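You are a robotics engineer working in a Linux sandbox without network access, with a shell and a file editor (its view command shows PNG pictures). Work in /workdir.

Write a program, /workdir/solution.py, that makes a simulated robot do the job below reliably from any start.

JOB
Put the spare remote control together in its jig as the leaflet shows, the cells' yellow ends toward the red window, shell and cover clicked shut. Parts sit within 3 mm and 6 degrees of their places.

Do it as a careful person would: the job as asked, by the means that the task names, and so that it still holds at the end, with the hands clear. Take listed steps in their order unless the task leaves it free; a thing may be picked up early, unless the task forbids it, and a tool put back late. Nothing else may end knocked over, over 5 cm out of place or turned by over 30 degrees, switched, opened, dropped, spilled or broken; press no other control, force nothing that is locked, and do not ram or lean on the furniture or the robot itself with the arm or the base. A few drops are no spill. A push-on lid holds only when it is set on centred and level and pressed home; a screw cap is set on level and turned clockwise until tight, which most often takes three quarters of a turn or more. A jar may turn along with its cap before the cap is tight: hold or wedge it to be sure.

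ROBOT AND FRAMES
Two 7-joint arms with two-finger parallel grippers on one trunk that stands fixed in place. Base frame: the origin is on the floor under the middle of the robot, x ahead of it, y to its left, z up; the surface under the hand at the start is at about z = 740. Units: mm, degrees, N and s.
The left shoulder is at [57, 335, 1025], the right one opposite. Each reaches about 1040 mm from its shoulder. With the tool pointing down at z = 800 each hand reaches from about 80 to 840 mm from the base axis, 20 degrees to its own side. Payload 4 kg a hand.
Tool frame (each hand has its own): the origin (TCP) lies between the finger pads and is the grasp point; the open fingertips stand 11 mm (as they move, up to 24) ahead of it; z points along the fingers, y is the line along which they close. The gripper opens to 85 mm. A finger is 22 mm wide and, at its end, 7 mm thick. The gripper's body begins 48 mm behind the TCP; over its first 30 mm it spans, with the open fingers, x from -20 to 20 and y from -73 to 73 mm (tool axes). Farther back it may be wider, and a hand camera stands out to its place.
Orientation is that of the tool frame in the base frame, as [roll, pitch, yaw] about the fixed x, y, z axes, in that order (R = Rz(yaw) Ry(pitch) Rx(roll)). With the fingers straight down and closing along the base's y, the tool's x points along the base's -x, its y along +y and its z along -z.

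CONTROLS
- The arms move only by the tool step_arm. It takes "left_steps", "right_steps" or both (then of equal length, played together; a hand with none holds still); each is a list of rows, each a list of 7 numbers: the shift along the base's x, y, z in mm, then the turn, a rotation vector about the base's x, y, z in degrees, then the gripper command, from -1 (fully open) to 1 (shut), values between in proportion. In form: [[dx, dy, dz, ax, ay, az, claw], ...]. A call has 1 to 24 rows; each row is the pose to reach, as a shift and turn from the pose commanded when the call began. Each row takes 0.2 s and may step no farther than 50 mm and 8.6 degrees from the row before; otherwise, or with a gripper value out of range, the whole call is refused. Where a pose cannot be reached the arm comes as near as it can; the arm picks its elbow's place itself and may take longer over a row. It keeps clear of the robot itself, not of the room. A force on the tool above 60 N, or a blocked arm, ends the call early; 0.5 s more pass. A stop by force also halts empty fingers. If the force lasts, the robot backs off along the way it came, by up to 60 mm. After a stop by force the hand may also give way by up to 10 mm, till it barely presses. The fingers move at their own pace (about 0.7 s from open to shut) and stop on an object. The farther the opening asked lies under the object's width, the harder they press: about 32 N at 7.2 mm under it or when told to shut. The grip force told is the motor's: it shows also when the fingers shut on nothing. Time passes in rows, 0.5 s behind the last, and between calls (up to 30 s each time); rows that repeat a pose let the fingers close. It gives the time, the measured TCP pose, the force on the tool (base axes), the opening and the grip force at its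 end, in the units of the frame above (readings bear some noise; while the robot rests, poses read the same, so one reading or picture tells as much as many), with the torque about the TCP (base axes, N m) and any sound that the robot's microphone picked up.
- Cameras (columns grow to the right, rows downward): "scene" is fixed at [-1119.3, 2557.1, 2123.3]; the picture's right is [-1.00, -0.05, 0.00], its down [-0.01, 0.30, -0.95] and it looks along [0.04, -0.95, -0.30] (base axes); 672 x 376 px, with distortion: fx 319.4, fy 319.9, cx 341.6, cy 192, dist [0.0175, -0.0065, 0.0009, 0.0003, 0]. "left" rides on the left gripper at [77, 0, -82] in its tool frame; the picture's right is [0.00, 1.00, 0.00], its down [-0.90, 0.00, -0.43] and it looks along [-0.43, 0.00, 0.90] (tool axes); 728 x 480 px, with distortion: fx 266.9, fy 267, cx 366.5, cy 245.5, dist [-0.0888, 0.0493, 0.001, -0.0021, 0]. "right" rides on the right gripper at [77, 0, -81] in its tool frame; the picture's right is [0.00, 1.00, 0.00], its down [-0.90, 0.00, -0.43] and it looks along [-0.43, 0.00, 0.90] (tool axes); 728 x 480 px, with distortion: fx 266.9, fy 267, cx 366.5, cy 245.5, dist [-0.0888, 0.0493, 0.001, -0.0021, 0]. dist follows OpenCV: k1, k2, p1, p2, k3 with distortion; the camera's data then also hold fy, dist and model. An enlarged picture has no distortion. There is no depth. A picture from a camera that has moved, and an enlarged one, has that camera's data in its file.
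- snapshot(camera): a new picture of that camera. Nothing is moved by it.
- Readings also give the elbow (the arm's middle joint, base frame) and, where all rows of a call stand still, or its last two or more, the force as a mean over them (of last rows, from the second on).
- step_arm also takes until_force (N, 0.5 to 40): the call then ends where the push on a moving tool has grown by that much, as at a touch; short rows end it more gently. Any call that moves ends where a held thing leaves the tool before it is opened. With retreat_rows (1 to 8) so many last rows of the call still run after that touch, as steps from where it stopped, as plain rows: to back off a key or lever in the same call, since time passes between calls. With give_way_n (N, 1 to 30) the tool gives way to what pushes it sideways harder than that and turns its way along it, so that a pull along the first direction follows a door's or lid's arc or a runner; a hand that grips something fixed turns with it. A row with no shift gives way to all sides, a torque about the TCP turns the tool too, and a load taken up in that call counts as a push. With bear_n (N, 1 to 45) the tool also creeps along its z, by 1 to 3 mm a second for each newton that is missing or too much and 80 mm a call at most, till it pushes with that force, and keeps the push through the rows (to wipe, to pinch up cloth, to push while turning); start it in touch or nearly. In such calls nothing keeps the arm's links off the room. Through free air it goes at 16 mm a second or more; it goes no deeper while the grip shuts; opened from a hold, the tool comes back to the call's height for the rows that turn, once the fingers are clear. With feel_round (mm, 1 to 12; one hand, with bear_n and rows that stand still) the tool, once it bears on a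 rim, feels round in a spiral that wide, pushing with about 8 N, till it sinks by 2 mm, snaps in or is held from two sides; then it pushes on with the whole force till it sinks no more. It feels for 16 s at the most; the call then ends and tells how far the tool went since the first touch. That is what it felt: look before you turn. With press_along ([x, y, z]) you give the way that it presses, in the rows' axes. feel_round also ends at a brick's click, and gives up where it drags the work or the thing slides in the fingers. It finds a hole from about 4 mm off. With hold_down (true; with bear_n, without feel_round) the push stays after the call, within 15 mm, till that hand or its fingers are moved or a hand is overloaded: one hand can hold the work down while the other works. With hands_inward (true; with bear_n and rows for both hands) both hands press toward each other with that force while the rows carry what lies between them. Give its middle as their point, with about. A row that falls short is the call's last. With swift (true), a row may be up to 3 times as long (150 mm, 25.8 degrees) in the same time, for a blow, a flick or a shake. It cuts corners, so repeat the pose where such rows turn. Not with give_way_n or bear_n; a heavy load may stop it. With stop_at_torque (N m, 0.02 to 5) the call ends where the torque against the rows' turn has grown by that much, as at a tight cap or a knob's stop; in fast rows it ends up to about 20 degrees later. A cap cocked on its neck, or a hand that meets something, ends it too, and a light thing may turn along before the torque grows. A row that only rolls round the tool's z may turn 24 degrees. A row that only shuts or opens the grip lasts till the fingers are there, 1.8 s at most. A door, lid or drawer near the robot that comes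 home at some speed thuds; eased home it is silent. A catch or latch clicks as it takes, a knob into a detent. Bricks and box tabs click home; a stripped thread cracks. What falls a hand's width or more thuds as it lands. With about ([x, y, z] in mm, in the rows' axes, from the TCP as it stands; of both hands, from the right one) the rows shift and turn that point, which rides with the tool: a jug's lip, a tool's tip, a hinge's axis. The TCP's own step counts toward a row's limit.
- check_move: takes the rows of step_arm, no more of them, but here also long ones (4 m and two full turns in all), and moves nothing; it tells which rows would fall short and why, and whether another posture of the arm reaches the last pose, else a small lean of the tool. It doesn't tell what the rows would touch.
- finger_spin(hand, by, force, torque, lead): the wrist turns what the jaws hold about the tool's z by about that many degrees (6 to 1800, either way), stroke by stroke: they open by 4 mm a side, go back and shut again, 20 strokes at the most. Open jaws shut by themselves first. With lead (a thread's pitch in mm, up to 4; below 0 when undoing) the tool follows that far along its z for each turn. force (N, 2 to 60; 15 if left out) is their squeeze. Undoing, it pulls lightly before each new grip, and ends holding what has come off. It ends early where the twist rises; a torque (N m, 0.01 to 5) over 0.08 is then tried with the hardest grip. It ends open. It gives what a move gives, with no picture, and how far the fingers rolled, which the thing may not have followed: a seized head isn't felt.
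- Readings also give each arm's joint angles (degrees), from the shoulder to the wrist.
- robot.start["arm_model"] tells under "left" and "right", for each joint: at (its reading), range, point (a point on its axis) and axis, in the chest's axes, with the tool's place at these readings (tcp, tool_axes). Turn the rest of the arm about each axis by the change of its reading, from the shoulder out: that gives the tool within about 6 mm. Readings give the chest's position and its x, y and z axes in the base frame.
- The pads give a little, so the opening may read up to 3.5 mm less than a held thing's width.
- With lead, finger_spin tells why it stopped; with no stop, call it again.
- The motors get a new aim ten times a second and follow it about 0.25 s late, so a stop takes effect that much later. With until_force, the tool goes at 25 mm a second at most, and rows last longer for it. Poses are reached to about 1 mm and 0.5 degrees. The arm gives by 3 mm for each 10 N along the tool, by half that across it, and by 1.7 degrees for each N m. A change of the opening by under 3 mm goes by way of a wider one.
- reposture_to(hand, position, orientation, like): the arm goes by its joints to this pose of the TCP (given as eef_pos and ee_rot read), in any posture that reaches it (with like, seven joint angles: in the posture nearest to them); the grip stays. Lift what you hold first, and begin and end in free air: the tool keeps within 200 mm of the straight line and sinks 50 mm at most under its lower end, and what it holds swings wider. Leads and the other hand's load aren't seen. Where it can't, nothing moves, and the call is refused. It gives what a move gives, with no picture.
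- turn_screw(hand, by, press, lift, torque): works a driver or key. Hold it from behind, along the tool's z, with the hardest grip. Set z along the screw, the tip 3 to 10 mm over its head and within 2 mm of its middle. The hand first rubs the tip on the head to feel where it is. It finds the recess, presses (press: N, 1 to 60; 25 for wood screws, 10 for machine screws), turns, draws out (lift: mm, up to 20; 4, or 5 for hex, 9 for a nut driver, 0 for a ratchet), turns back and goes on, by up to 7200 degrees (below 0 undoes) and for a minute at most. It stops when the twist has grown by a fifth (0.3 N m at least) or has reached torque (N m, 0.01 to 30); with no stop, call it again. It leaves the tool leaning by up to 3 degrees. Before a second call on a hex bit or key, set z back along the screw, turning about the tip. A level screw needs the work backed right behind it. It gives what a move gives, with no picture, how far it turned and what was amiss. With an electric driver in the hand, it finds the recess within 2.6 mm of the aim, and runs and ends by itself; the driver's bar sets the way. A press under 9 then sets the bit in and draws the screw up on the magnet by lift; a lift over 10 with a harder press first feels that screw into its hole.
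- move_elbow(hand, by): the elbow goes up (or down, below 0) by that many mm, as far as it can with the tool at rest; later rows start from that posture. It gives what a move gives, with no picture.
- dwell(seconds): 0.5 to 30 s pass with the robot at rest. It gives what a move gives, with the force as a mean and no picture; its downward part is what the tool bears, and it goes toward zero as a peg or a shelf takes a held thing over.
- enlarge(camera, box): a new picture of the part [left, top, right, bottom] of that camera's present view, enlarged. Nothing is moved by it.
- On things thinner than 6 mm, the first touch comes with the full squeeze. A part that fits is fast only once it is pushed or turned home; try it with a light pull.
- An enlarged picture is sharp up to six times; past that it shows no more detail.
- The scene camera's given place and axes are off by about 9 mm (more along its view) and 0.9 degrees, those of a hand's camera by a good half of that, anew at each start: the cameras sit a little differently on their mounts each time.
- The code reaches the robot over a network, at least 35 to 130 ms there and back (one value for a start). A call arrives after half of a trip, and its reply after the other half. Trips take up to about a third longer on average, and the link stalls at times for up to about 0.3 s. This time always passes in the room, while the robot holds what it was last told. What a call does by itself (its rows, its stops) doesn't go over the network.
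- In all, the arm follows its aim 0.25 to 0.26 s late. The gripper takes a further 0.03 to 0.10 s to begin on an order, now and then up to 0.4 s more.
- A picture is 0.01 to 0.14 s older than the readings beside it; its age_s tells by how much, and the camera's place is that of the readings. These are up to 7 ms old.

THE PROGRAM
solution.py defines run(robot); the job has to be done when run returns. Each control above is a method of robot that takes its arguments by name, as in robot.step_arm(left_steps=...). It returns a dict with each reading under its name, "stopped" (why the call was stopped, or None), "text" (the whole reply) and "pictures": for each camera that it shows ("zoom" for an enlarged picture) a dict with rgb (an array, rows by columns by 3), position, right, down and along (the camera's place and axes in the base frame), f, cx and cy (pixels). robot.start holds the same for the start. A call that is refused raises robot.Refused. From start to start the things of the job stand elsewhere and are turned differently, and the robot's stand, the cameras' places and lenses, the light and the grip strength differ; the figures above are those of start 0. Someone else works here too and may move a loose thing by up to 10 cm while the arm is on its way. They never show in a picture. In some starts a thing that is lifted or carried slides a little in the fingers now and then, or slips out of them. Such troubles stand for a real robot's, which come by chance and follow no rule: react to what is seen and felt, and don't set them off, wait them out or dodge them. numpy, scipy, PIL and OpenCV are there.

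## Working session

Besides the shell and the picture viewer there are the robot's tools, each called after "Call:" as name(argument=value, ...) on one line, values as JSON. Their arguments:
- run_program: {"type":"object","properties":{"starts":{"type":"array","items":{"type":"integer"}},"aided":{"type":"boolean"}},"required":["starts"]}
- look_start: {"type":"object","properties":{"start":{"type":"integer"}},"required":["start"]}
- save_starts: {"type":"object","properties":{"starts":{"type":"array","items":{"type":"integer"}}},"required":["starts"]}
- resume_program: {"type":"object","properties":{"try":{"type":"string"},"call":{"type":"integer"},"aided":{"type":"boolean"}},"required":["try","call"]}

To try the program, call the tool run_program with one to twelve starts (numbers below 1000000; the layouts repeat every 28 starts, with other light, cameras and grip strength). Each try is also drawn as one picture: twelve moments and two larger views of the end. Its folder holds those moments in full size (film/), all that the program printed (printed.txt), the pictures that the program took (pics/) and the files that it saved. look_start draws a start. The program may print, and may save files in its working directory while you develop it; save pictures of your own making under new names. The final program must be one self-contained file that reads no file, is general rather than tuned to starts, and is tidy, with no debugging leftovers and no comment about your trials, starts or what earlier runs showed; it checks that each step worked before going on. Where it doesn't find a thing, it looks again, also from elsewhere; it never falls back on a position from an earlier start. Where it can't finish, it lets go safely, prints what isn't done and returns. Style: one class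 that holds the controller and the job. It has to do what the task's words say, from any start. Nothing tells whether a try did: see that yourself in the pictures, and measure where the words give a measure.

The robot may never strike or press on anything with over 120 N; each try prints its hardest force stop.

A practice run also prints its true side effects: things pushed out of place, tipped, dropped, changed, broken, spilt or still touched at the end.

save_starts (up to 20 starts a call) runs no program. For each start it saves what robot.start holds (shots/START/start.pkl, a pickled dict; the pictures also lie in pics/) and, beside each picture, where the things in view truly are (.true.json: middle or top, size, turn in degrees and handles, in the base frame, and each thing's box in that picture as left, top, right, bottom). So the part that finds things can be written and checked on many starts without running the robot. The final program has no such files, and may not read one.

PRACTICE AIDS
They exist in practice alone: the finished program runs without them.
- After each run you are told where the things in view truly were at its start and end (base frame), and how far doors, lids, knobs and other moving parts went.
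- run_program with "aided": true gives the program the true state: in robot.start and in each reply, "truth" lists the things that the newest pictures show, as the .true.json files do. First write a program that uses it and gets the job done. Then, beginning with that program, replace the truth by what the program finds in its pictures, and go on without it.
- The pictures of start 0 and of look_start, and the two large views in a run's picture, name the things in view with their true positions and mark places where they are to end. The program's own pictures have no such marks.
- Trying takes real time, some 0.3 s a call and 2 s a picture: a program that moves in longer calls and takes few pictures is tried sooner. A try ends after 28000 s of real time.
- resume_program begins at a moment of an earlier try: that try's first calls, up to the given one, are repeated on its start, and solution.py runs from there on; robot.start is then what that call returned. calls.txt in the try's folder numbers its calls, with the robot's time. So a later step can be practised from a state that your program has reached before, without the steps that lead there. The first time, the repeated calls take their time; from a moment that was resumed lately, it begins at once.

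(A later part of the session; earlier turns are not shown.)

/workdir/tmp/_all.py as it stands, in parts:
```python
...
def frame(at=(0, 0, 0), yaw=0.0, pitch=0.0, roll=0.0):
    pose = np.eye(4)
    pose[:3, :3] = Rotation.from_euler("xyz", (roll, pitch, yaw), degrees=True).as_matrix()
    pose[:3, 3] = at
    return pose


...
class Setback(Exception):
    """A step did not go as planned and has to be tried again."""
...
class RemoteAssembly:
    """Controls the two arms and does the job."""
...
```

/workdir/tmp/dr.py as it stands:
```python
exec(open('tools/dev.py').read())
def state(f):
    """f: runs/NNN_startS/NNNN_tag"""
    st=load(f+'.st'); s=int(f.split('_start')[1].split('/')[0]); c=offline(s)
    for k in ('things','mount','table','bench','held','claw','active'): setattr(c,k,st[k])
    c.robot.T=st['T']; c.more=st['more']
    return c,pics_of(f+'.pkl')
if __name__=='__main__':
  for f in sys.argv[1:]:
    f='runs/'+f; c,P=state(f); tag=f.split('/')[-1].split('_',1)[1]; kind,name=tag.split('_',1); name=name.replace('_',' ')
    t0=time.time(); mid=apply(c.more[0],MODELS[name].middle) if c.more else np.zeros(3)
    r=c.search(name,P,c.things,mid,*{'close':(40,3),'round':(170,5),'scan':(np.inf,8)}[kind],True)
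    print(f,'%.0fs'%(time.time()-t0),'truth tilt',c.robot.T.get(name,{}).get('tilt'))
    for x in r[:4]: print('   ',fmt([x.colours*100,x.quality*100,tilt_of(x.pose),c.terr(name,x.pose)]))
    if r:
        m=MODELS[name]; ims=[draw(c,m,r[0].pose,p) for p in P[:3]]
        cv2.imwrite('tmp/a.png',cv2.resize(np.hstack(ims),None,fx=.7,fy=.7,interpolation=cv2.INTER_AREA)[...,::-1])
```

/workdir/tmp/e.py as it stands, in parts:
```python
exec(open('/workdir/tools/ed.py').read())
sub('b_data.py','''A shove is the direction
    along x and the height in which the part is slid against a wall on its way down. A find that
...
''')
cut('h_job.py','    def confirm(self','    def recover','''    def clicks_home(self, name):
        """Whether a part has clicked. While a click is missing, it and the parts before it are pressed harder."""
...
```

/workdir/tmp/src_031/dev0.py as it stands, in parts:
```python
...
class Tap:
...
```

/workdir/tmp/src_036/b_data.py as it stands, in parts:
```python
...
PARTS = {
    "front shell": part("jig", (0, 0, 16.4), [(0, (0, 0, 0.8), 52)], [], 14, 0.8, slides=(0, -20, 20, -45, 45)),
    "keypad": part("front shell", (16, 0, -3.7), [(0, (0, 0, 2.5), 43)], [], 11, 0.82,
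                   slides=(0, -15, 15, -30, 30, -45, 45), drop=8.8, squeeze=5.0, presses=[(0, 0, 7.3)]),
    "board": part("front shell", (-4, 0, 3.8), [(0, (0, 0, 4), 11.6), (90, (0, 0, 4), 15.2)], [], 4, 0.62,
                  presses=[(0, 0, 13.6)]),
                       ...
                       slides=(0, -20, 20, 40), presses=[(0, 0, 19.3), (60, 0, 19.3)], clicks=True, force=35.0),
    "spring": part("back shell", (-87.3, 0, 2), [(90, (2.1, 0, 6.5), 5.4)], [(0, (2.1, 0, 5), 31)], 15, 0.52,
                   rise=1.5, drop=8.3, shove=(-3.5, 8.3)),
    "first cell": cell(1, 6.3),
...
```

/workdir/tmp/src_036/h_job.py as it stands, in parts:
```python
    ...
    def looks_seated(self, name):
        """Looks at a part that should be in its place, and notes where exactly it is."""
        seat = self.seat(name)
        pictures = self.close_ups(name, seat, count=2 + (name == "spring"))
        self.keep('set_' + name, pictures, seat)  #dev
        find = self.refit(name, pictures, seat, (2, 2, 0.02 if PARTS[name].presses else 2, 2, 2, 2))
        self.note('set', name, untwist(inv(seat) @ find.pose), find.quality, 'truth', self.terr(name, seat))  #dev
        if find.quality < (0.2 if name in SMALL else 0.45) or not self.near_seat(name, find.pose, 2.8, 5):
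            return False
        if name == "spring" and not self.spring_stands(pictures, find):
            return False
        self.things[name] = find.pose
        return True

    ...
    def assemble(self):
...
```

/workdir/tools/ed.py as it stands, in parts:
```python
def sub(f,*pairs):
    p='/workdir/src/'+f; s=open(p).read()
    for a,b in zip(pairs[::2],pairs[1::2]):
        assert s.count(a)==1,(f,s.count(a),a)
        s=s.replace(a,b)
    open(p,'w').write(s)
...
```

```bash
cd /workdir; grep -hE "plan spring|grip spring|held spring|down spring|set spring|spring\?" runs/0{25,28,30}*/notes.txt | cut -c1-150 | head -120
```

```text
498 plan spring right 0.0 4.9 20.9 True 0.0
505 grip spring [-0.6 0.5 -0.3 0.0 -0.1 0.1] 5.1
507 held spring [-0.4 0.8 0.0 -0.3 -0.1 -0.1] 0.80 [-0.4 0.7 0.4 -0.0 -0.4 -0.4] 0.90 5.1
370 plan spring left 20.0 4.9 20.9 False 3.8
380 grip spring [-0.1 -0.6 0.1 0.1 -0.0 0.0] 5.4
382 held spring [0.0 -0.1 -0.0 -0.1 0.0 -0.0] 0.65 [0.0 -0.2 -0.1 -0.3 0.1 -0.1] 0.70 5.4
386 held spring [-0.0 0.1 0.0 -0.1 -0.0 -0.1] 0.60 [0.0 -1.5 -0.2 0.7 -0.1 -0.2] 0.56 5.4
399 plan spring left 0.0 4.9 20.9 True 0.0
406 grip spring [1.1 -0.5 -0.5 -0.1 -0.0 -0.1] 5.2
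408 held spring [-0.1 -0.4 0.0 -0.2 -0.0 0.0] 0.76 [-0.1 -0.4 0.1 -0.5 -0.1 0.1] 0.76 5.2
411 held spring [-0.1 -0.4 0.0 0.5 -0.0 0.0] 0.71 [-0.2 -0.3 0.1 0.4 0.0 0.1] 0.71 5.2
417 down spring [0 0] 8.3 [0.9 0.0 9.5 0.0 1.3 -0.1]
419 down spring [0 0] 8.3 [-0.5 1.1 8.6 0.0 1.1 -0.1]
427 set spring [-0.2 0.3 -2.1 -0.1 -0.6 0.0] 0.78 truth [0.9 2.0 0.4 -0.1 0.0]
374 plan spring left 5.0 4.9 20.9 True 0.3
386 grip spring [-0.3 0.1 -0.1 0.2 -0.2 -0.0] 5.8
388 held spring [-0.5 0.1 0.0 0.3 -0.0 0.1] 0.55 [-0.5 -0.6 -1.7 0.8 -0.1 0.2] 0.55 5.8
392 held spring [0.1 -0.1 -0.0 -0.0 0.0 -0.1] 0.67 [-0.7 -0.7 -2.0 1.0 0.0 0.3] 0.69 5.8
398 down spring [0 0] 8.3 [0.0 -0.6 8.1 -0.1 0.5 -0.1]
400 down spring [0 0] 8.3 [-0.6 -0.3 7.8 -0.1 0.3 -0.1]
407 set spring [0.2 -0.2 -0.8 -0.4 -0.5 -1.3] 0.83 truth [0.6 1.9 0.4 0.9 0.0]
372 plan spring left 0.0 4.9 20.9 True 0.0
379 grip spring [-0.2 0.1 0.3 -0.0 -0.2 -0.0] 5.7
381 held spring [-0.2 0.3 0.0 -0.0 -0.1 -0.1] 0.68 [-0.0 1.5 -2.1 -0.7 0.1 0.4] 0.57 5.1
440 plan spring left 80.0 31.0 47.0 False 1.5
507 plan spring left 0.0 4.9 20.9 True 0.0
517 grip spring [0.0 -0.2 -0.1 -0.1 0.3 0.1] 5.6
519 held spring [0.1 0.5 0.0 -0.7 0.0 0.1] 0.58 [0.1 0.6 -0.2 -0.6 0.1 0.3] 0.58 5.6
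521 held spring [-0.4 0.2 0.0 -0.9 -0.0 -0.1] 0.59 [0.2 0.6 -6.0 0.1 0.0 0.2] 0.65 5.3
525 down spring [0 0] 8.3 [1.6 -0.3 8.2 -0.6 0.5 -0.1]
527 down spring [0 0] 8.3 [-1.3 -0.3 8.6 -0.9 0.4 -0.1]
534 set spring [0.3 0.9 2.4 -0.3 0.7 -0.1] 0.54 truth [0.3 6.9 -2.6 -89.9 90.0]
568 plan spring right 10.0 4.9 20.9 False 1.0
574 grip spring [-0.3 0.2 0.0 -0.1 -0.1 -0.2] 5.2
586 plan spring right 10.0 4.9 20.9 True 1.2
594 grip spring [0.8 0.1 -0.9 -0.0 0.2 0.0] 5.7
596 held spring [0.2 0.0 -0.0 0.0 -0.0 0.1] 0.48 [0.3 -0.1 -6.2 0.1 0.1 0.6] 0.57 5.7
602 held spring [0.2 0.6 0.0 -0.6 0.0 -0.0] 0.52 [0.1 1.6 -10.7 -1.2 0.4 -0.1] 0.67 5.7
608 down spring [0 0] 8.3 [1.4 0.4 7.7 0.2 0.2 0.2]
610 down spring [0 0] 8.3 [-1.0 0.6 8.1 0.2 0.3 0.2]
617 set spring [-0.8 0.4 0.4 -0.1 -0.1 -0.2] 0.59 truth [1.0 6.3 -3.6 89.8 91.0]
390 plan spring right 5.8 5.4 21.4 False 0.2
410 plan spring right 45.0 31.0 47.0 False 0.4
418 grip spring [-0.3 0.3 0.7 -0.0 -0.1 -0.1] 31.0
420 held spring [0.0 -0.0 -0.3 -0.0 0.6 -0.0] 0.69 [3.8 -0.0 -0.7 0.0 2.0 -0.0] 0.89 31.0
422 held spring [0.0 0.0 -0.7 0.2 0.5 0.0] 0.71 [2.7 0.0 -0.6 0.2 3.0 0.0] 0.82 31.0
437 plan spring right 55.0 31.0 47.0 False 1.3
447 grip spring [0.3 -0.4 0.2 -0.1 -0.1 0.2] 31.0
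449 held spring [-0.0 -0.6 -0.6 0.1 -0.7 0.0] 0.55 [-1.0 -0.4 -1.0 0.2 -4.3 0.1] 0.73 31.0
454 held spring [-0.0 -0.7 -0.7 0.2 -0.9 0.1] 0.59 [-2.7 -0.3 -1.6 0.2 -7.0 0.1] 0.73 31.0
469 plan spring left 0.0 5.4 21.4 True 0.0
476 grip spring [0.2 -0.5 0.1 -0.1 0.1 0.1] 5.1
478 held spring [0.2 -0.2 0.0 0.2 0.1 0.0] 0.63 [0.2 -0.3 -0.1 0.4 0.3 0.1] 0.60 5.1
481 held spring [0.1 -0.1 0.0 0.1 0.0 0.2] 0.44 [0.1 -0.0 -0.0 0.7 0.1 0.4] 0.56 5.1
515 plan spring left 0.0 13.5 19.5 False 0.0
524 grip spring [-0.1 0.5 -0.4 0.1 0.2 -0.0] 13.4
526 held spring [-0.0 0.1 0.2 0.1 -0.0 0.1] 0.67 [-0.7 0.5 0.2 0.2 -0.0 0.8] 0.76 13.4
529 held spring [-0.0 0.0 0.2 0.0 0.0 0.0] 0.62 [-1.0 0.7 0.4 0.1 0.0 0.9] 0.76 13.4
542 plan spring left 0.0 31.0 47.0 False 0.0
549 grip spring [0.1 0.4 -0.3 0.0 -0.2 0.1] 30.8
551 held spring [-0.0 0.0 0.1 -0.0 -0.8 -0.0] 0.70 [-0.5 0.0 -0.7 -0.0 -3.2 -0.0] 0.66 30.8
553 held spring [-0.0 0.0 0.1 -0.1 -1.0 -0.1] 0.66 [-0.4 -0.0 -0.6 -0.1 -3.5 -0.1] 0.66 30.8
566 plan spring left 0.0 31.0 47.0 False 0.0
573 grip spring [-0.5 0.5 0.4 0.1 -0.2 0.0] 31.1
575 held spring [-0.0 0.0 -0.5 0.1 0.6 -0.1] 0.66 [-1.0 0.0 0.2 0.2 3.0 -0.1] 0.66 31.1
577 held spring [-0.0 0.0 -0.6 0.2 1.2 -0.1] 0.75 [-0.4 0.0 -0.3 0.3 1.0 -0.1] 0.75 31.1
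590 plan spring right 55.0 31.0 47.0 False 1.3
600 grip spring [-0.5 -0.2 0.5 -0.2 0.1 0.1] 30.7
602 held spring [-0.0 -0.0 -0.1 -0.1 1.1 0.0] 0.56 [-0.9 -0.0 -0.0 -0.2 4.3 0.0] 0.67 30.7
607 held spring [0.0 -0.0 -0.2 -0.2 0.0 0.0] 0.50 [1.9 0.4 -0.8 -0.2 3.3 0.1] 0.62 30.7
621 plan spring left 0.0 5.4 21.4 True 0.0
629 grip spring [0.4 -0.3 0.1 -0.1 0.1 0.2] 5.0
631 held spring [0.0 -0.5 0.0 0.2 0.0 0.1] 0.48 [0.2 -0.5 -0.1 0.6 0.3 0.1] 0.61 5.0
650 plan spring left 0.0 5.4 21.4 True 0.0
656 grip spring [0.1 0.2 0.2 -0.3 0.0 -0.2] 5.1
658 held spring [0.3 -0.2 0.0 0.1 0.1 0.1] 0.60 [0.3 -0.2 -0.0 0.2 0.2 0.1] 0.58 5.1
661 held spring [0.1 -0.1 0.0 0.1 0.1 0.1] 0.53 [0.2 -0.0 0.0 0.5 0.1 0.4] 0.58 5.1
667 down spring [0 0] 8.3 [1.9 0.4 8.5 -0.3 -0.2 0.1]
669 down spring [0 0] 8.3 [0.4 0.4 8.1 -0.3 -0.3 -0.0]
680 set spring [-0.2 -0.9 0.7 0.2 -2.1 0.0] 0.63 truth [1.3 0.6 0.4 0.0 0.0]
680 spring? 40.0 [37.3 [1.6 0.6 3.6 19.3 -2.0 -0.3]]
734 set spring [-0.1 -1.1 -0.2 -0.0 0.4 -0.0] 0.34 truth [1.3 0.6 0.4 0.0 0.0]
734 spring? 36.6 [46.4 [0.7 -0.2 1.7 1.2 0.7 -0.2]]
455 plan spring right 10.0 5.4 21.4 True 1.1
463 grip spring [0.2 0.4 -0.3 -0.0 -0.2 -0.0] 5.7
465 held spring [-0.1 0.0 0.0 -0.1 -0.0 -0.0] 0.28 [-0.2 -0.1 -2.7 -0.3 -0.0 -0.3] 0.27 5.7
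469 held spring [-0.5 -0.1 0.0 -0.0 -0.1 -0.1] 0.46 [-0.5 -0.3 0.2 -0.1 -0.1 -0.4] 0.46 5.7
473 down spring [0 0] 8.3 [1.1 0.3 7.9 0.6 -1.1 -0.1]
475 down spring [0 0] 8.3 [-0.4 0.8 8.6 0.6 -1.2 -0.1]
488 set spring [-0.2 -0.0 -0.2 -0.5 -1.1 -0.3] 0.71 truth [1.1 1.0 0.4 -0.1 0.0]
488 spring? 46.5 [56.8 [1.6 -0.9 1.9 0.8 -2.1 -0.2]]
460 plan spring right 5.0 5.4 21.4 True 0.2
468 grip spring [-0.4 -0.1 -0.3 0.0 0.0 0.1] 5.1
470 held spring [-0.2 1.1 0.0 -1.1 -0.0 -0.0] 0.38 [-0.6 0.7 1.0 0.4 0.0 -0.6] 0.50 5.1
474 held spring [0.2 0.1 0.0 -0.2 0.0 -0.0] 0.35 [0.2 2.3 -2.4 -2.6 0.4 -0.3] 0.36 5.0
480 down spring [0 0] 8.3 [1.3 1.6 8.0 1.2 0.2 0.1]
482 down spring [0 0] 8.3 [-0.3 1.5 8.2 1.2 0.2 0.1]
494 set spring [0.5 -1.2 1.2 -0.1 -1.9 -0.3] 0.37 truth [1.6 0.8 0.4 0.1 0.0]
494 spring? 51.1 [47.1 [1.0 -0.1 1.8 0.2 -3.6 0.0]]
544 set spring [0.3 -0.6 0.8 1.2 -1.9 -1.7] 0.36 truth [0.6 0.8 0.4 1.1 0.0]
544 spring? 49.3 [15.9 [2.1 41.0 7.9 79.7 -82.1 66.2]]
340 plan spring right 20.0 5.4 21.4 True 2.8
347 grip spring [0.2 -0.1 -0.2 0.3 0.1 0.0] 5.1
349 held spring [0.0 0.5 0.0 -0.4 0.0 -0.0] 0.35 [0.1 1.6 -1.3 -1.2 0.4 -0.1] 0.43 5.1
353 held spring [-0.1 0.0 0.0 0.0 -0.0 -0.1] 0.38 [0.0 -0.8 -1.2 0.6 -0.2 -0.4] 0.39 5.1
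360 down spring [0 0] 8.3 [1.1 -0.4 10.8 0.8 1.0 -0.1]
369 down spring [1 0] 8.3 [2.5 -0.2 10.7 1.6 -0.3 -0.0]
374 down spring [-1 0] 8.3 [0.8 0.3 12.1 -0.7 -0.5 0.0]
399 plan spring left 55.0 31.0 47.0 False 1.2
408 grip spring [0.4 0.1 -0.5 -0.0 0.2 0.1] 30.8
410 held spring [0.0 0.0 -0.0 -0.2 -0.5 -0.1] 0.67 [0.5 -0.0 0.0 -0.1 -2.4 -0.0] 0.67 30.8
488 plan spring left 55.0 31.0 47.0 False 1.2
498 grip spring [-0.3 -0.2 0.3 -0.1 0.1 -0.0] 31.1
500 held spring [0.0 0.0 0.4 0.1 -0.6 0.0] 0.67 [0.3 0.0 0.2 0.2 -2.7 0.0] 0.63 31.1
504 held spring [-0.0 -0.1 0.2 0.1 -0.3 0.0] 0.55 [-0.5 -0.0 -0.0 0.2 -0.7 0.1] 0.55 31.1
517 plan spring left 0.0 5.4 21.4 True 0.0
524 grip spring [0.5 0.6 -0.1 0.1 0.1 0.0] 5.4
526 held spring [-0.2 -0.4 0.0 0.3 0.0 0.1] 0.49 [-0.2 -1.3 -2.0 1.0 -0.1 0.4] 0.56 5.4
529 held spring [-0.2 -0.3 0.0 0.2 -0.0 0.2] 0.48 [-0.4 -2.5 -4.4 1.4 -0.1 0.4] 0.55 5.4
536 down spring [0 0] 8.3 [0.8 0.3 8.3 -1.2 1.0 -0.2]
```

```bash
cd /workdir; python3 - <<'E'
exec(open('tools/ed.py').read())
sub('b_data.py','''[(90, (2.1, 0, 6.5), 5.4)], [(0, (2.1, 0, 5), 31)], 15, 0.52,
                   rise=1.5, drop=8.3, shove=(-3.5, 8.3)),''','''[(90, (2.1, 0, 9), 5.4)], [(0, (2.1, 0, 5), 31)], 15, 0.52,
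                   rise=1.5, drop=5.8, shove=(-3.5, 8.3)),''')
sub('h_job.py','''        """Looks at a part that should be in its place, and notes where exactly it is."""
''','''        """Looks at a part that should be in its place, and notes where exactly it is."""
        if PARTS[name].shove[0]:    # that may have shifted the remote in the jig
            self.looks_seated(PARTS[name].host)
''')
E
cat > src/dev7.py <<'E'

# experiment: only the back shell and the spring
_b=PARTS['back shell']; _b.host='jig'; _b.seat=frame((0,0,16.4)); _b.clicks=False
for _n in list(PARTS):
    if _n not in ('back shell','spring'): del PARTS[_n]
def _trouble(c,name,e):
    if name=='spring' and 'slipped' not in str(e) and 'not where' not in str(e): raise Setback('dev stop')
RemoteAssembly.dev_trouble=_trouble
RemoteAssembly.withdraw=lambda c:None
def run(robot):
    c=RemoteAssembly(Tap(robot))
    try: c.assemble()
    finally: print('t',c.now['time_s'])
E
tools/mk.sh src/dev0.py src/dev7.py; grep -n 'PARTS\[' src/*.py | grep -v "PARTS\[name\]"
```

```text
src/dev7.py:3:_b=PARTS['back shell']; _b.host='jig'; _b.seat=frame((0,0,16.4)); _b.clicks=False
src/dev7.py:5:    if _n not in ('back shell','spring'): del PARTS[_n]
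src/g_handle.py:61:        self.clicks = sum(PARTS[other].clicks for other in self.fitted)
src/g_handle.py:82:        held, hand, part, model = self.held, self.held.hand, PARTS[self.held.name], MODELS[self.held.name]
src/h_job.py:149:        clicking = [other for other in PARTS if PARTS[other].clicks and other in self.fitted + [name]]
src/h_job.py:152:                self.feels_seated(other, [3, PARTS[other].force])
```

Call:
run_program(starts=[28,30,31,32,33,34,35,36,37,38,39,40], aided=true)

```text
start 28: the simulator could not run this start; take another

start 30: the simulator could not run this start; take another

start 31: the simulator could not run this start; take another

start 32: the simulator could not run this start; take another

start 33: the simulator could not run this start; take another

start 34: the simulator could not run this start; take another

start 35: the simulator could not run this start; take another

start 36: the simulator could not run this start; take another

start 37: the simulator could not run this start; take another

start 38: the simulator could not run this start; take another

start 39: the simulator could not run this start; take another

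start 40: the simulator could not run this start; take another
```

```bash
cd /workdir; ls runs | tail -16; ls runs/037* 2>/dev/null | head -20; wc -l solution.py; tail -15 solution.py; df -h /workdir /tmp | cat; free -g; nproc; ps aux --sort=-%cpu | head -5 | cut -c1-160
```

```text
036_start143
036_start144
036_start145
036_start146
037_start28
037_start30
037_start31
037_start32
037_start33
037_start34
037_start35
037_start36
037_start37
037_start38
037_start39
037_start40
runs/037_start28:
0019_survey.pkl
0019_survey.st
log.txt
pics
printed.txt
solution.py

runs/037_start30:
0019_survey.pkl
0019_survey.st
0053_jig_left.pkl
0053_jig_left.st
0053_jig_right.pkl
0053_jig_right.st
log.txt
notes.txt
pics
printed.txt
solution.py
1718 solution.py
    return '' if e is None else e
RemoteAssembly.terr=_terr

# experiment: only the back shell and the spring
_b=PARTS['back shell']; _b.host='jig'; _b.seat=frame((0,0,16.4)); _b.clicks=False
for _n in list(PARTS):
    if _n not in ('back shell','spring'): del PARTS[_n]
def _trouble(c,name,e):
    if name=='spring' and 'slipped' not in str(e) and 'not where' not in str(e): raise Setback('dev stop')
RemoteAssembly.dev_trouble=_trouble
RemoteAssembly.withdraw=lambda c:None
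def run(robot):
    c=RemoteAssembly(Tap(robot))
    try: c.assemble()
    finally: print('t',c.now['time_s'])
Filesystem      Size  Used Avail Use% Mounted on
/dev/vda        252G  4.8G   77G   6% /
/dev/vda        252G  4.8G   77G   6% /
               total        used        free      shared  buff/cache   available
Mem:               3           0           3           0           0           3
Swap:              0           0           0
2
USER       PID %CPU %MEM    VSZ   RSS TTY      STAT START   TIME COMMAND
root        51  1.9  0.0      0     0 ?        S    12:12   9:59 [kswapd0]
root         1  0.4  0.3  66040 13784 ?        S<Ll 12:12   2:30 /process_api --firecracker-init --addr 0.0.0.0:2024 --max-ws-buffer-size 32768 --block-local-co
root       353  0.1  0.0      0     0 ?        I<   12:12   0:54 [kworker/1:1H-kblockd]
```

```bash
cd /workdir; for d in runs/037*; do echo $d $(wc -l < $d/log.txt) $(tail -c 200 $d/printed.txt); done; dmesg 2>/dev/null | tail -5; cat tmp/mem.py | head -30
```

```text
runs/037_start28 41
runs/037_start30 64
runs/037_start31 67
runs/037_start32 60
runs/037_start33 52
runs/037_start34 58
runs/037_start35 66
runs/037_start36 33
runs/037_start37 63
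runs/037_start38 60
runs/037_start39 57
runs/037_start40 63
exec(open('tmp/dr.py').read().split("if __name__")[0])
import resource
def m(t): print(t,resource.getrusage(resource.RUSAGE_SELF).ru_maxrss//1024,'MB','%.0fs'%(time.time()-t0),flush=True)
t0=time.time(); c,P=state('runs/030_start54/0019_survey'); m('load')
c.search('jig',P,{}); m('jig')
c.search("leaflet",P,{'jig':c.things['jig']},c.things['jig'][:3,3],300); m('leaflet')
c.find_the_rest(P); m('rest')
c.search('cover',P,c.things_but('cover'),count=8,dropped=True); m('dropped')
```

Call:
run_program(starts=[28,30,31,32,33,34,35], aided=true)

```text
start 28: the program ran to its end; ended at 484 s after 198 calls; force stops 0; side effects: none; picture: runs/038_start28/film.png
truly, at the start (base frame, mm): front shell middle [626.0, 368.0, 757.0], turned -93.0 degrees; rubber keypad middle [705.0, 348.0, 757.0], turned -93.0 degrees; green circuit board middle [866.0, 402.0, 750.0], turned -49.0 degrees; red window middle [656.0, -210.0, 755.0], turned -89.0 degrees; spring contact middle [680.0, -146.0, 752.0], turned -37.0 degrees; back shell middle [689.0, -333.0, 750.0], turned 5.0 degrees; battery cell middle [522.0, -73.0, 747.0], turned -42.0 degrees; battery cell middle [579.0, 73.0, 747.0], turned -27.0 degrees; battery cover middle [613.0, -146.0, 749.0], turned 120.0 degrees; remote jig middle [680.0, 100.0, 755.0], turned -90.0 degrees; keypad mat middle [706.0, 364.0, 746.0], turned -93.0 degrees; battery mat middle [730.0, -173.0, 753.0], turned -89.0 degrees
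truly, at the end (base frame, mm): front shell middle [626.0, 368.0, 757.0], turned -93.0 degrees; rubber keypad middle [705.0, 348.0, 757.0], turned -93.0 degrees; green circuit board middle [866.0, 402.0, 750.0], turned -49.0 degrees; red window middle [656.0, -210.0, 755.0], turned -89.0 degrees; spring contact middle [681.0, 185.0, 765.0], turned -90.0 degrees; back shell middle [680.0, 100.0, 766.0], turned -90.0 degrees; battery cell middle [522.0, -73.0, 747.0], turned -42.0 degrees; battery cell middle [579.0, 73.0, 747.0], turned -27.0 degrees; battery cover middle [613.0, -146.0, 749.0], turned 120.0 degrees; remote jig middle [680.0, 100.0, 755.0], turned -90.0 degrees; keypad mat middle [706.0, 364.0, 746.0], turned -93.0 degrees; remote leaflet middle [975.0, 100.0, 873.0], turned -90.0 degrees; battery mat middle [730.0, -173.0, 753.0], turned -89.0 degrees
The remote control is assembled.
t 483.7

start 30: the program ran to its end; ended at 316 s after 120 calls; force stops 0; side effects: none; picture: runs/038_start30/film.png
truly, at the start (base frame, mm): front shell middle [584.0, 271.0, 757.0], turned -85.0 degrees; rubber keypad middle [665.0, 262.0, 757.0], turned -85.0 degrees; green circuit board middle [785.0, 315.0, 756.0], turned -179.0 degrees; red window middle [595.0, -315.0, 755.0], turned -90.0 degrees; spring contact middle [546.0, -102.0, 747.0], turned 53.0 degrees; back shell middle [781.0, -488.0, 750.0], turned 1.0 degrees; battery cell middle [563.0, -376.0, 752.0], turned 10.0 degrees; battery cell middle [768.0, -97.0, 747.0], turned -56.0 degrees; battery cover middle [470.0, -264.0, 744.0], turned -1.0 degrees; keypad mat middle [663.0, 278.0, 746.0], turned -85.0 degrees; battery mat middle [670.0, -280.0, 753.0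], turned -90.0 degrees; remote jig middle [630.0, 0.0, 755.0], turned -90.0 degrees
truly, at the end (base frame, mm): front shell middle [584.0, 271.0, 757.0], turned -85.0 degrees; rubber keypad middle [665.0, 262.0, 757.0], turned -85.0 degrees; green circuit board middle [785.0, 315.0, 756.0], turned -179.0 degrees; red window middle [595.0, -315.0, 755.0], turned -90.0 degrees; spring contact middle [546.0, -102.0, 747.0], turned 53.0 degrees; back shell middle [630.0, 0.0, 766.0], turned -90.0 degrees; battery cell middle [563.0, -376.0, 752.0], turned 10.0 degrees; battery cell middle [768.0, -97.0, 747.0], turned -56.0 degrees; battery cover middle [470.0, -264.0, 744.0], turned -1.0 degrees; remote jig middle [630.0, 0.0, 755.0], turned -90.0 degrees; battery mat middle [670.0, -280.0, 753.0], turned -90.0 degrees; keypad mat middle [663.0, 278.0, 746.0], turned -85.0 degrees; remote leaflet middle [927.0, 19.0, 873.0], turned -90.0 degrees
Setback with the spring: the fingers missed the spring
Stopped: dev stop
Not fitted: spring
t 316.0

start 31: the program ran to its end; ended at 739 s after 315 calls; force stops 0; side effects: none; picture: runs/038_start31/film.png
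truly, at the start (base frame, mm): front shell middle [614.0, 312.0, 757.0], turned -71.0 degrees; rubber keypad middle [695.0, 323.0, 757.0], turned -71.0 degrees; green circuit board middle [777.0, 456.0, 756.0], turned 57.0 degrees; red window middle [652.0, -267.0, 755.0], turned -90.0 degrees; spring contact middle [539.0, -183.0, 747.0], turned -21.0 degrees; back shell middle [821.0, -302.0, 759.0], turned 140.0 degrees; battery cell middle [573.0, 36.0, 747.0], turned 111.0 degrees; battery cell middle [519.0, 65.0, 747.0], turned 55.0 degrees; battery cover middle [651.0, -339.0, 746.0], turned 13.0 degrees; keypad mat middle [690.0, 337.0, 746.0], turned -71.0 degrees; battery mat middle [727.0, -232.0, 753.0], turned -90.0 degrees; remote jig middle [680.0, 50.0, 755.0], turned -90.0 degrees
truly, at the end (base frame, mm): front shell middle [614.0, 312.0, 757.0], turned -71.0 degrees; rubber keypad middle [695.0, 323.0, 757.0], turned -71.0 degrees; green circuit board middle [777.0, 456.0, 756.0], turned 57.0 degrees; red window middle [652.0, -267.0, 755.0], turned -90.0 degrees; spring contact middle [681.0, 134.0, 765.0], turned -92.0 degrees; back shell middle [680.0, 50.0, 766.0], turned -90.0 degrees; battery cell middle [573.0, 36.0, 747.0], turned 111.0 degrees; battery cell middle [519.0, 65.0, 747.0], turned 55.0 degrees; battery cover middle [651.0, -339.0, 746.0], turned 13.0 degrees; remote jig middle [680.0, 50.0, 755.0], turned -90.0 degrees; keypad mat middle [690.0, 337.0, 746.0], turned -71.0 degrees; remote leaflet middle [971.0, 13.0, 873.0], turned -88.0 degrees; battery mat middle [727.0, -232.0, 753.0], turned -90.0 degrees
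Setback with the spring: it slipped from the fingers
The remote control is assembled.
t 738.8

start 32: the program ran to its end; ended at 450 s after 195 calls; force stops 0; side effects: none; picture: runs/038_start32/film.png
truly, at the start (base frame, mm): front shell middle [671.0, 421.0, 757.0], turned -89.0 degrees; rubber keypad middle [751.0, 406.0, 757.0], turned -89.0 degrees; green circuit board middle [857.0, 473.0, 757.0], turned 99.0 degrees; red window middle [704.0, -154.0, 755.0], turned -86.0 degrees; spring contact middle [566.0, 31.0, 747.0], turned -157.0 degrees; back shell middle [856.0, -108.0, 759.0], turned -86.0 degrees; battery cell middle [654.0, -62.0, 752.0], turned -22.0 degrees; battery cell middle [576.0, -103.0, 747.0], turned 5.0 degrees; battery cover middle [598.0, -278.0, 744.0], turned 77.0 degrees; keypad mat middle [751.0, 422.0, 746.0], turned -89.0 degrees; remote jig middle [730.0, 150.0, 755.0], turned -90.0 degrees
truly, at the end (base frame, mm): front shell middle [671.0, 421.0, 757.0], turned -89.0 degrees; rubber keypad middle [751.0, 406.0, 757.0], turned -89.0 degrees; green circuit board middle [857.0, 473.0, 757.0], turned 99.0 degrees; red window middle [704.0, -154.0, 755.0], turned -86.0 degrees; spring contact middle [731.0, 234.0, 765.0], turned -89.0 degrees; back shell middle [730.0, 150.0, 766.0], turned -90.0 degrees; battery cell middle [654.0, -62.0, 752.0], turned -22.0 degrees; battery cell middle [576.0, -103.0, 747.0], turned 5.0 degrees; battery cover middle [598.0, -278.0, 744.0], turned 77.0 degrees; remote jig middle [730.0, 150.0, 755.0], turned -90.0 degrees; keypad mat middle [751.0, 422.0, 746.0], turned -89.0 degrees; remote leaflet middle [1025.0, 150.0, 873.0], turned -90.0 degrees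; battery mat middle [776.0, -114.0, 753.0], turned -86.0 degrees
The remote control is assembled.
t 449.9

start 33: the program ran to its end; ended at 353 s after 145 calls; force stops 0; side effects: none; picture: runs/038_start33/film.png
truly, at the start (base frame, mm): front shell middle [609.0, 298.0, 757.0], turned -101.0 degrees; rubber keypad middle [685.0, 267.0, 757.0], turned -101.0 degrees; green circuit board middle [758.0, 248.0, 760.0], turned 70.0 degrees; red window middle [645.0, -315.0, 755.0], turned -90.0 degrees; spring contact middle [546.0, -121.0, 747.0], turned -27.0 degrees; back shell middle [891.0, -286.0, 753.0], turned -7.0 degrees; battery cell middle [817.0, 20.0, 747.0], turned 60.0 degrees; battery cell middle [593.0, -226.0, 752.0], turned 4.0 degrees; battery cover middle [499.0, -369.0, 744.0], turned -128.0 degrees; keypad mat middle [688.0, 282.0, 746.0], turned -101.0 degrees; battery mat middle [720.0, -280.0, 753.0], turned -90.0 degrees; remote jig middle [680.0, 0.0, 755.0], turned -90.0 degrees
truly, at the end (base frame, mm): front shell middle [609.0, 298.0, 757.0], turned -101.0 degrees; rubber keypad middle [685.0, 267.0, 757.0], turned -101.0 degrees; green circuit board middle [758.0, 248.0, 760.0], turned 70.0 degrees; red window middle [645.0, -315.0, 755.0], turned -90.0 degrees; spring contact middle [538.0, -117.0, 743.0], turned 165.0 degrees; back shell middle [680.0, -1.0, 766.0], turned -90.0 degrees; battery cell middle [817.0, 20.0, 747.0], turned 60.0 degrees; battery cell middle [593.0, -226.0, 752.0], turned 4.0 degrees; battery cover middle [499.0, -369.0, 744.0], turned -128.0 degrees; remote jig middle [680.0, 0.0, 755.0], turned -90.0 degrees; battery mat middle [720.0, -280.0, 753.0], turned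 -90.0 degrees; keypad mat middle [688.0, 282.0, 746.0], turned -101.0 degrees; remote leaflet middle [967.0, 41.0, 873.0], turned -91.0 degrees
Setback with the spring: the fingers missed the spring
Stopped: dev stop
Not fitted: spring
t 353.1

start 34: the program ran to its end; ended at 354 s after 142 calls; force stops 0; side effects: none; picture: runs/038_start34/film.png
truly, at the start (base frame, mm): front shell middle [590.0, 280.0, 757.0], turned -90.0 degrees; rubber keypad middle [670.0, 264.0, 757.0], turned -90.0 degrees; green circuit board middle [817.0, 326.0, 754.0], turned 27.0 degrees; red window middle [595.0, -315.0, 755.0], turned -90.0 degrees; spring contact middle [489.0, -202.0, 747.0], turned 111.0 degrees; back shell middle [714.0, -209.0, 759.0], turned -143.0 degrees; battery cell middle [517.0, -149.0, 747.0], turned 121.0 degrees; battery cell middle [581.0, -516.0, 747.0], turned 53.0 degrees; battery cover middle [507.0, -398.0, 744.0], turned 97.0 degrees; keypad mat middle [670.0, 280.0, 746.0], turned -90.0 degrees; battery mat middle [670.0, -280.0, 753.0], turned -90.0 degrees; remote jig middle [630.0, 0.0, 755.0], turned -90.0 degrees
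truly, at the end (base frame, mm): front shell middle [590.0, 280.0, 757.0], turned -90.0 degrees; rubber keypad middle [670.0, 264.0, 757.0], turned -90.0 degrees; green circuit board middle [817.0, 326.0, 754.0], turned 27.0 degrees; red window middle [595.0, -315.0, 755.0], turned -90.0 degrees; spring contact middle [631.0, 85.0, 765.0], turned -90.0 degrees; back shell middle [630.0, 0.0, 766.0], turned -90.0 degrees; battery cell middle [517.0, -149.0, 747.0], turned 121.0 degrees; battery cell middle [581.0, -516.0, 747.0], turned 53.0 degrees; battery cover middle [507.0, -398.0, 744.0], turned 97.0 degrees; remote jig middle [630.0, 0.0, 755.0], turned -90.0 degrees; keypad mat middle [670.0, 280.0, 746.0], turned -90.0 degrees; remote leaflet middle [925.0, 0.0, 873.0], turned -90.0 degrees; battery mat middle [670.0, -280.0, 753.0], turned -90.0 degrees
The remote control is assembled.
t 354.1

start 35: the program ran to its end; ended at 386 s after 161 calls; force stops 0; side effects: none; picture: runs/038_start35/film.png
truly, at the start (base frame, mm): front shell middle [582.0, 320.0, 757.0], turned -93.0 degrees; rubber keypad middle [661.0, 300.0, 757.0], turned -93.0 degrees; green circuit board middle [744.0, 108.0, 750.0], turned 72.0 degrees; red window middle [595.0, -315.0, 755.0], turned -90.0 degrees; spring contact middle [517.0, -136.0, 747.0], turned -29.0 degrees; back shell middle [750.0, -280.0, 759.0], turned -90.0 degrees; battery cell middle [716.0, -149.0, 750.0], turned -82.0 degrees; battery cell middle [461.0, -304.0, 747.0], turned -54.0 degrees; battery cover middle [531.0, -384.0, 746.0], turned -63.0 degrees; remote jig middle [630.0, 0.0, 755.0], turned -90.0 degrees; keypad mat middle [662.0, 316.0, 746.0], turned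 -93.0 degrees; battery mat middle [670.0, -280.0, 753.0], turned -90.0 degrees
truly, at the end (base frame, mm): front shell middle [582.0, 320.0, 757.0], turned -93.0 degrees; rubber keypad middle [661.0, 300.0, 757.0], turned -93.0 degrees; green circuit board middle [744.0, 108.0, 750.0], turned 72.0 degrees; red window middle [595.0, -315.0, 755.0], turned -90.0 degrees; spring contact middle [629.0, 84.0, 765.0], turned -89.0 degrees; back shell middle [630.0, 0.0, 766.0], turned -90.0 degrees; battery cell middle [716.0, -149.0, 750.0], turned -82.0 degrees; battery cell middle [461.0, -304.0, 747.0], turned -54.0 degrees; battery cover middle [531.0, -384.0, 746.0], turned -63.0 degrees; remote jig middle [630.0, 0.0, 755.0], turned -90.0 degrees; keypad mat middle [662.0, 316.0, 746.0], turned -93.0 degrees; remote leaflet middle [927.0, 21.0, 873.0], turned -90.0 degrees; battery mat middle [670.0, -280.0, 753.0], turned -90.0 degrees
The remote control is assembled.
t 386.3
```

```bash
cd /workdir; for d in runs/038*; do echo == $d; grep -hE "spring|set back" $d/notes.txt | grep -vE "found|seen" | cut -c1-150; done
```

```text
== runs/038_start28
126 set back shell [0.4 0.7 -0.0 0.8 0.3 0.1] 0.86 truth [-1.0 -0.0 0.0 0.1 0.0]
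136 located spring [0.2 -0.9 -0.2 0.4 0.0]
136 plan spring right 0.0 5.4 21.4 False 0.0
139 hover spring [-0.2 -0.1 0.0 0.0 0.8 -0.2] 0.56
143 grip spring [0.5 -0.4 0.7 0.1 -0.3 -0.1] 5.4
145 held spring [0.1 -0.0 -0.0 -0.0 0.0 -0.2] 0.61 [-0.0 -1.2 -2.2 0.6 0.1 -0.4] 0.58 5.4
147 held spring [0.2 -0.1 0.0 -0.2 0.1 0.1] 0.55 [0.1 0.1 0.4 -0.4 0.7 0.0] 0.58 5.4
160 located spring [0.2 0.2 -0.2 0.8 0.0]
160 plan spring left 0.0 5.4 21.4 True 0.0
165 hover spring [0.5 0.1 -0.0 -0.0 -0.2 -0.5] 0.50
169 grip spring [0.9 -0.2 0.6 0.2 -0.1 -0.0] 5.2
171 held spring [-0.2 0.0 0.0 0.0 -0.0 0.0] 0.47 [-0.1 0.1 0.2 0.0 -0.0 0.2] 0.47 5.2
174 held spring [-0.1 0.4 -0.0 -0.1 -0.0 0.0] 0.47 [-0.2 0.3 -0.1 -0.1 -0.1 0.1] 0.47 5.2
181 down spring [0 0] 8.3 [1.1 -0.2 7.8 -0.6 -1.0 -0.2]
183 down spring [0 0] 5.8 [-0.8 -0.5 6.5 -0.6 -1.1 -0.2]
190 set back shell [-0.4 0.5 -0.0 0.6 0.3 -0.0] 0.85 truth [0.0 -0.0 0.0 0.1 0.0]
198 set spring [-0.1 0.2 -0.2 -0.1 -0.4 -0.1] 0.63 truth [-0.6 0.5 0.1 0.1 0.0]
198 spring? 44.2 [53.6 [1.8 0.6 1.1 2.2 -4.1 0.4]]
== runs/038_start30
100 set back shell [0.1 0.4 0.0 1.0 0.2 0.1] 0.90 truth [0.0 0.2 0.0 0.2 0.0]
109 located spring [-0.7 -0.2 5.4 -0.3 0.0]
109 plan spring left 17.3 5.4 21.4 True 0.0
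115 hover spring [0.1 0.0 0.0 -0.0 -0.4 0.1] 0.32
119 grip spring [-0.7 -0.0 -0.3 -0.0 0.1 0.0] 0.0
120 SETBACK spring the fingers missed the spring
== runs/038_start31
104 set back shell [0.1 0.6 0.0 1.0 0.4 -0.0] 0.70 truth [0.1 0.1 0.0 0.0 0.0]
114 located spring [0.4 -0.6 -0.2 1.8 0.0]
114 plan spring left 5.0 5.4 21.4 True 0.2
118 hover spring [-0.3 0.1 -0.1 0.0 0.3 -1.0] 0.42
123 grip spring [-0.1 -0.7 -0.2 0.2 -0.0 -0.1] 5.1
125 held spring [-0.2 0.2 -0.0 -0.0 0.0 0.1] 0.45 [-0.1 0.2 0.1 -0.0 0.1 0.2] 0.43 5.1
127 SETBACK spring it slipped from the fingers
221 located spring [0.1 -0.6 -0.4 -66.7 90.0]
221 plan spring left 0.0 31.0 47.0 False 0.0
224 hover spring [1.5 0.2 0.1 -0.0 -0.4 0.0] 0.60
229 grip spring [-0.2 -0.5 0.1 0.1 0.2 -0.3] 30.8
231 held spring [0.0 -0.0 -1.1 -0.1 -1.8 -0.0] 0.66 [1.5 -0.0 -0.1 -0.1 -4.0 -0.1] 0.66 30.8
233 held spring [0.0 -0.0 -1.1 -0.1 -1.5 -0.1] 0.66 [0.7 -0.0 -0.6 -0.2 -4.5 -0.1] 0.66 30.8
245 located spring [0.4 0.3 -0.4 23.2 90.0]
245 plan spring left 55.0 31.0 47.0 False 1.2
249 hover spring [0.5 -0.5 0.5 -0.0 0.4 -0.1] 0.82
254 grip spring [0.0 0.5 0.3 -0.1 -0.0 0.0] 30.9
256 held spring [0.0 0.0 0.3 0.0 -0.4 0.0] 0.68 [-0.8 0.1 0.0 0.0 -1.6 -0.0] 0.65 30.9
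261 held spring [-0.0 -0.1 -1.4 0.0 2.1 0.0] 0.63 [-1.6 0.0 -2.0 0.0 3.3 0.0] 0.80 30.9
274 located spring [0.1 -0.7 -0.2 1.0 0.0]
274 plan spring left 0.0 5.4 21.4 True 0.0
277 hover spring [-0.0 -0.4 0.2 -0.0 -0.3 -0.6] 0.52
283 grip spring [0.3 -0.1 0.3 0.1 -0.2 -0.0] 5.4
285 held spring [-0.2 -0.1 0.0 0.1 0.0 0.1] 0.33 [-0.0 -0.1 -0.0 0.1 0.3 -0.1] 0.52 5.4
288 held spring [-0.1 -0.0 0.0 -0.0 -0.0 0.0] 0.38 [-0.4 -2.1 -4.7 1.2 0.1 0.3] 0.50 5.4
296 down spring [0 0] 8.3 [2.3 -1.3 8.7 1.5 -0.5 -0.3]
298 down spring [0 0] 5.8 [-0.1 -1.5 5.7 1.5 -0.5 -0.3]
305 set back shell [-0.3 -0.2 0.0 0.8 0.1 0.0] 0.89 truth [0.1 0.1 0.0 0.0 0.0]
314 set spring [0.3 0.0 -0.6 -0.2 -0.4 -0.2] 0.47 truth [-1.1 1.5 0.1 2.0 0.0]
314 spring? 35.7 [53.2 [1.8 0.4 2.6 -1.0 -3.0 -1.2]]
== runs/038_start32
145 set back shell [0.2 0.5 -0.0 1.3 0.2 0.0] 0.87 truth [-0.9 0.0 0.0 0.1 0.0]
155 located spring [-0.5 -0.6 -0.2 -0.2 0.0]
155 plan spring left 0.0 5.4 21.4 True 0.0
158 hover spring [0.3 -0.1 0.1 0.0 0.2 -0.1] 0.37
162 grip spring [0.7 0.0 0.1 0.0 0.0 0.1] 5.2
164 held spring [-0.1 -0.3 0.0 0.2 -0.0 0.0] 0.55 [-0.1 -0.2 0.3 0.1 -0.1 0.1] 0.55 5.2
168 held spring [-0.3 -0.2 0.0 0.1 -0.0 0.1] 0.50 [-0.3 -2.6 -4.7 1.1 -0.1 0.2] 0.53 5.2
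175 down spring [0 0] 8.3 [1.4 -1.3 8.2 -1.3 0.6 0.0]
177 down spring [0 0] 5.8 [-0.9 -0.5 5.9 -1.3 0.5 0.0]
185 set back shell [-0.1 0.5 0.0 1.1 -0.2 0.2] 0.88 truth [0.1 0.0 0.0 0.1 0.0]
195 set spring [0.8 0.5 -0.5 0.6 0.0 0.2] 0.39 truth [-0.8 1.2 0.1 -0.7 0.0]
195 spring? 56.9 [44.7 [0.5 -0.1 7.4 1.6 4.1 0.2]]
== runs/038_start33
128 set back shell [0.6 -0.2 0.0 0.7 0.1 0.2] 0.86 truth [-0.1 1.0 0.0 -0.0 0.0]
137 located spring [-1.1 1.0 2.9 -0.3 0.0]
137 plan spring right 27.2 5.4 21.4 True 1.6
139 hover spring [-0.2 -0.0 0.0 0.0 0.2 0.5] 0.27
143 grip spring [-1.3 -0.6 -1.5 0.1 -0.0 -0.1] 0.0
144 SETBACK spring the fingers missed the spring
== runs/038_start34
94 set back shell [0.4 0.5 -0.0 0.9 0.4 0.3] 0.88 truth [-0.0 -0.1 0.0 0.2 0.0]
103 located spring [0.2 -0.2 -0.2 -0.0 0.0]
103 plan spring left 0.0 5.4 21.4 True 0.0
108 hover spring [-0.1 0.5 0.2 -0.1 0.0 -0.2] 0.37
112 grip spring [0.1 0.2 -0.1 -0.1 0.0 -0.1] 5.3
114 held spring [-0.2 0.6 0.0 -0.2 -0.0 -0.1] 0.76 [-0.2 0.5 0.3 0.0 -0.1 -0.2] 0.75 5.3
118 held spring [-0.1 0.3 0.0 -0.1 0.0 -0.0] 0.45 [-0.1 1.5 -2.5 -0.5 0.1 0.0] 0.40 5.3
124 down spring [0 0] 8.3 [1.1 -0.4 7.9 0.7 0.7 -0.1]
126 down spring [0 0] 5.8 [-0.8 1.0 5.5 0.8 0.5 -0.2]
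133 set back shell [-0.4 -0.4 0.0 -1.9 -0.8 0.1] 0.69 truth [-0.0 -0.1 0.0 0.2 0.0]
142 set spring [0.7 1.3 0.9 -0.5 -2.2 0.1] 0.47 truth [-1.9 0.4 0.1 0.3 0.0]
142 spring? 55.6 [37.8 [0.2 1.2 3.5 16.5 0.1 -0.7]]
== runs/038_start35
100 set back shell [0.0 -0.1 -0.0 0.8 0.3 0.1] 0.68 truth [0.1 0.0 0.0 0.1 0.0]
110 located spring [-0.2 -0.5 -0.3 0.2 0.0]
110 plan spring left 0.0 5.4 21.4 True 0.0
115 hover spring [0.3 0.6 0.3 -0.1 0.5 -0.0] 0.45
121 grip spring [-0.1 0.4 0.4 0.0 0.1 0.0] 5.3
123 held spring [0.1 0.9 0.0 -0.4 -0.0 0.1] 0.59 [0.0 0.8 0.4 -0.3 0.1 0.3] 0.54 5.3
127 held spring [-0.1 0.5 0.0 -0.3 0.0 -0.0] 0.39 [-0.0 3.0 -4.9 -1.1 -0.1 0.6] 0.56 5.3
136 down spring [0 0] 8.3 [0.7 -0.6 10.1 -1.5 0.2 0.3]
143 down spring [1 0] 8.3 [2.9 0.6 7.9 0.6 0.4 -0.2]
145 down spring [1 0] 5.8 [-0.3 -0.2 5.6 0.6 0.4 -0.2]
152 set back shell [-0.5 -0.6 0.0 -1.2 0.0 -0.1] 0.72 truth [0.1 0.0 0.0 0.1 0.0]
161 set spring [0.6 -0.4 0.4 -0.8 0.2 0.3] 0.37 truth [0.5 1.6 0.1 -1.0 0.0]
161 spring? 49.9 [46.5 [0.2 3.3 3.7 14.7 4.1 -0.1]]
```

```bash
cd /workdir; export OMP_NUM_THREADS=1; cat tmp/dr.py | head -40; grep -h "seen spring" runs/038_start3[03]/notes.txt; ls runs/*/*close_spring.st | wc -l
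```

```text
exec(open('tools/dev.py').read())
def state(f):
    """f: runs/NNN_startS/NNNN_tag"""
    st=load(f+'.st'); s=int(f.split('_start')[1].split('/')[0]); c=offline(s)
    for k in ('things','mount','table','bench','held','claw','active'): setattr(c,k,st[k])
    c.robot.T=st['T']; c.more=st['more']
    return c,pics_of(f+'.pkl')
if __name__=='__main__':
  for f in sys.argv[1:]:
    f='runs/'+f; c,P=state(f); tag=f.split('/')[-1].split('_',1)[1]; kind,name=tag.split('_',1); name=name.replace('_',' ')
    t0=time.time(); mid=apply(c.more[0],MODELS[name].middle) if c.more else np.zeros(3)
    r=c.search(name,P,c.things,mid,*{'close':(40,3),'round':(170,5),'scan':(np.inf,8)}[kind],True)
    print(f,'%.0fs'%(time.time()-t0),'truth tilt',c.robot.T.get(name,{}).get('tilt'))
    for x in r[:4]: print('   ',fmt([x.colours*100,x.quality*100,tilt_of(x.pose),c.terr(name,x.pose)]))
    if r:
        m=MODELS[name]; ims=[draw(c,m,r[0].pose,p) for p in P[:3]]
        cv2.imwrite('tmp/a.png',cv2.resize(np.hstack(ims),None,fx=.7,fy=.7,interpolation=cv2.INTER_AREA)[...,::-1])
109 seen spring [61.8 36.28 17.3 [-0.7 -0.2 5.4 -0.3 0.0]]
137 seen spring [57.0 26.12 15.7 [-1.1 1.0 2.9 -0.3 0.0]]
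96
```

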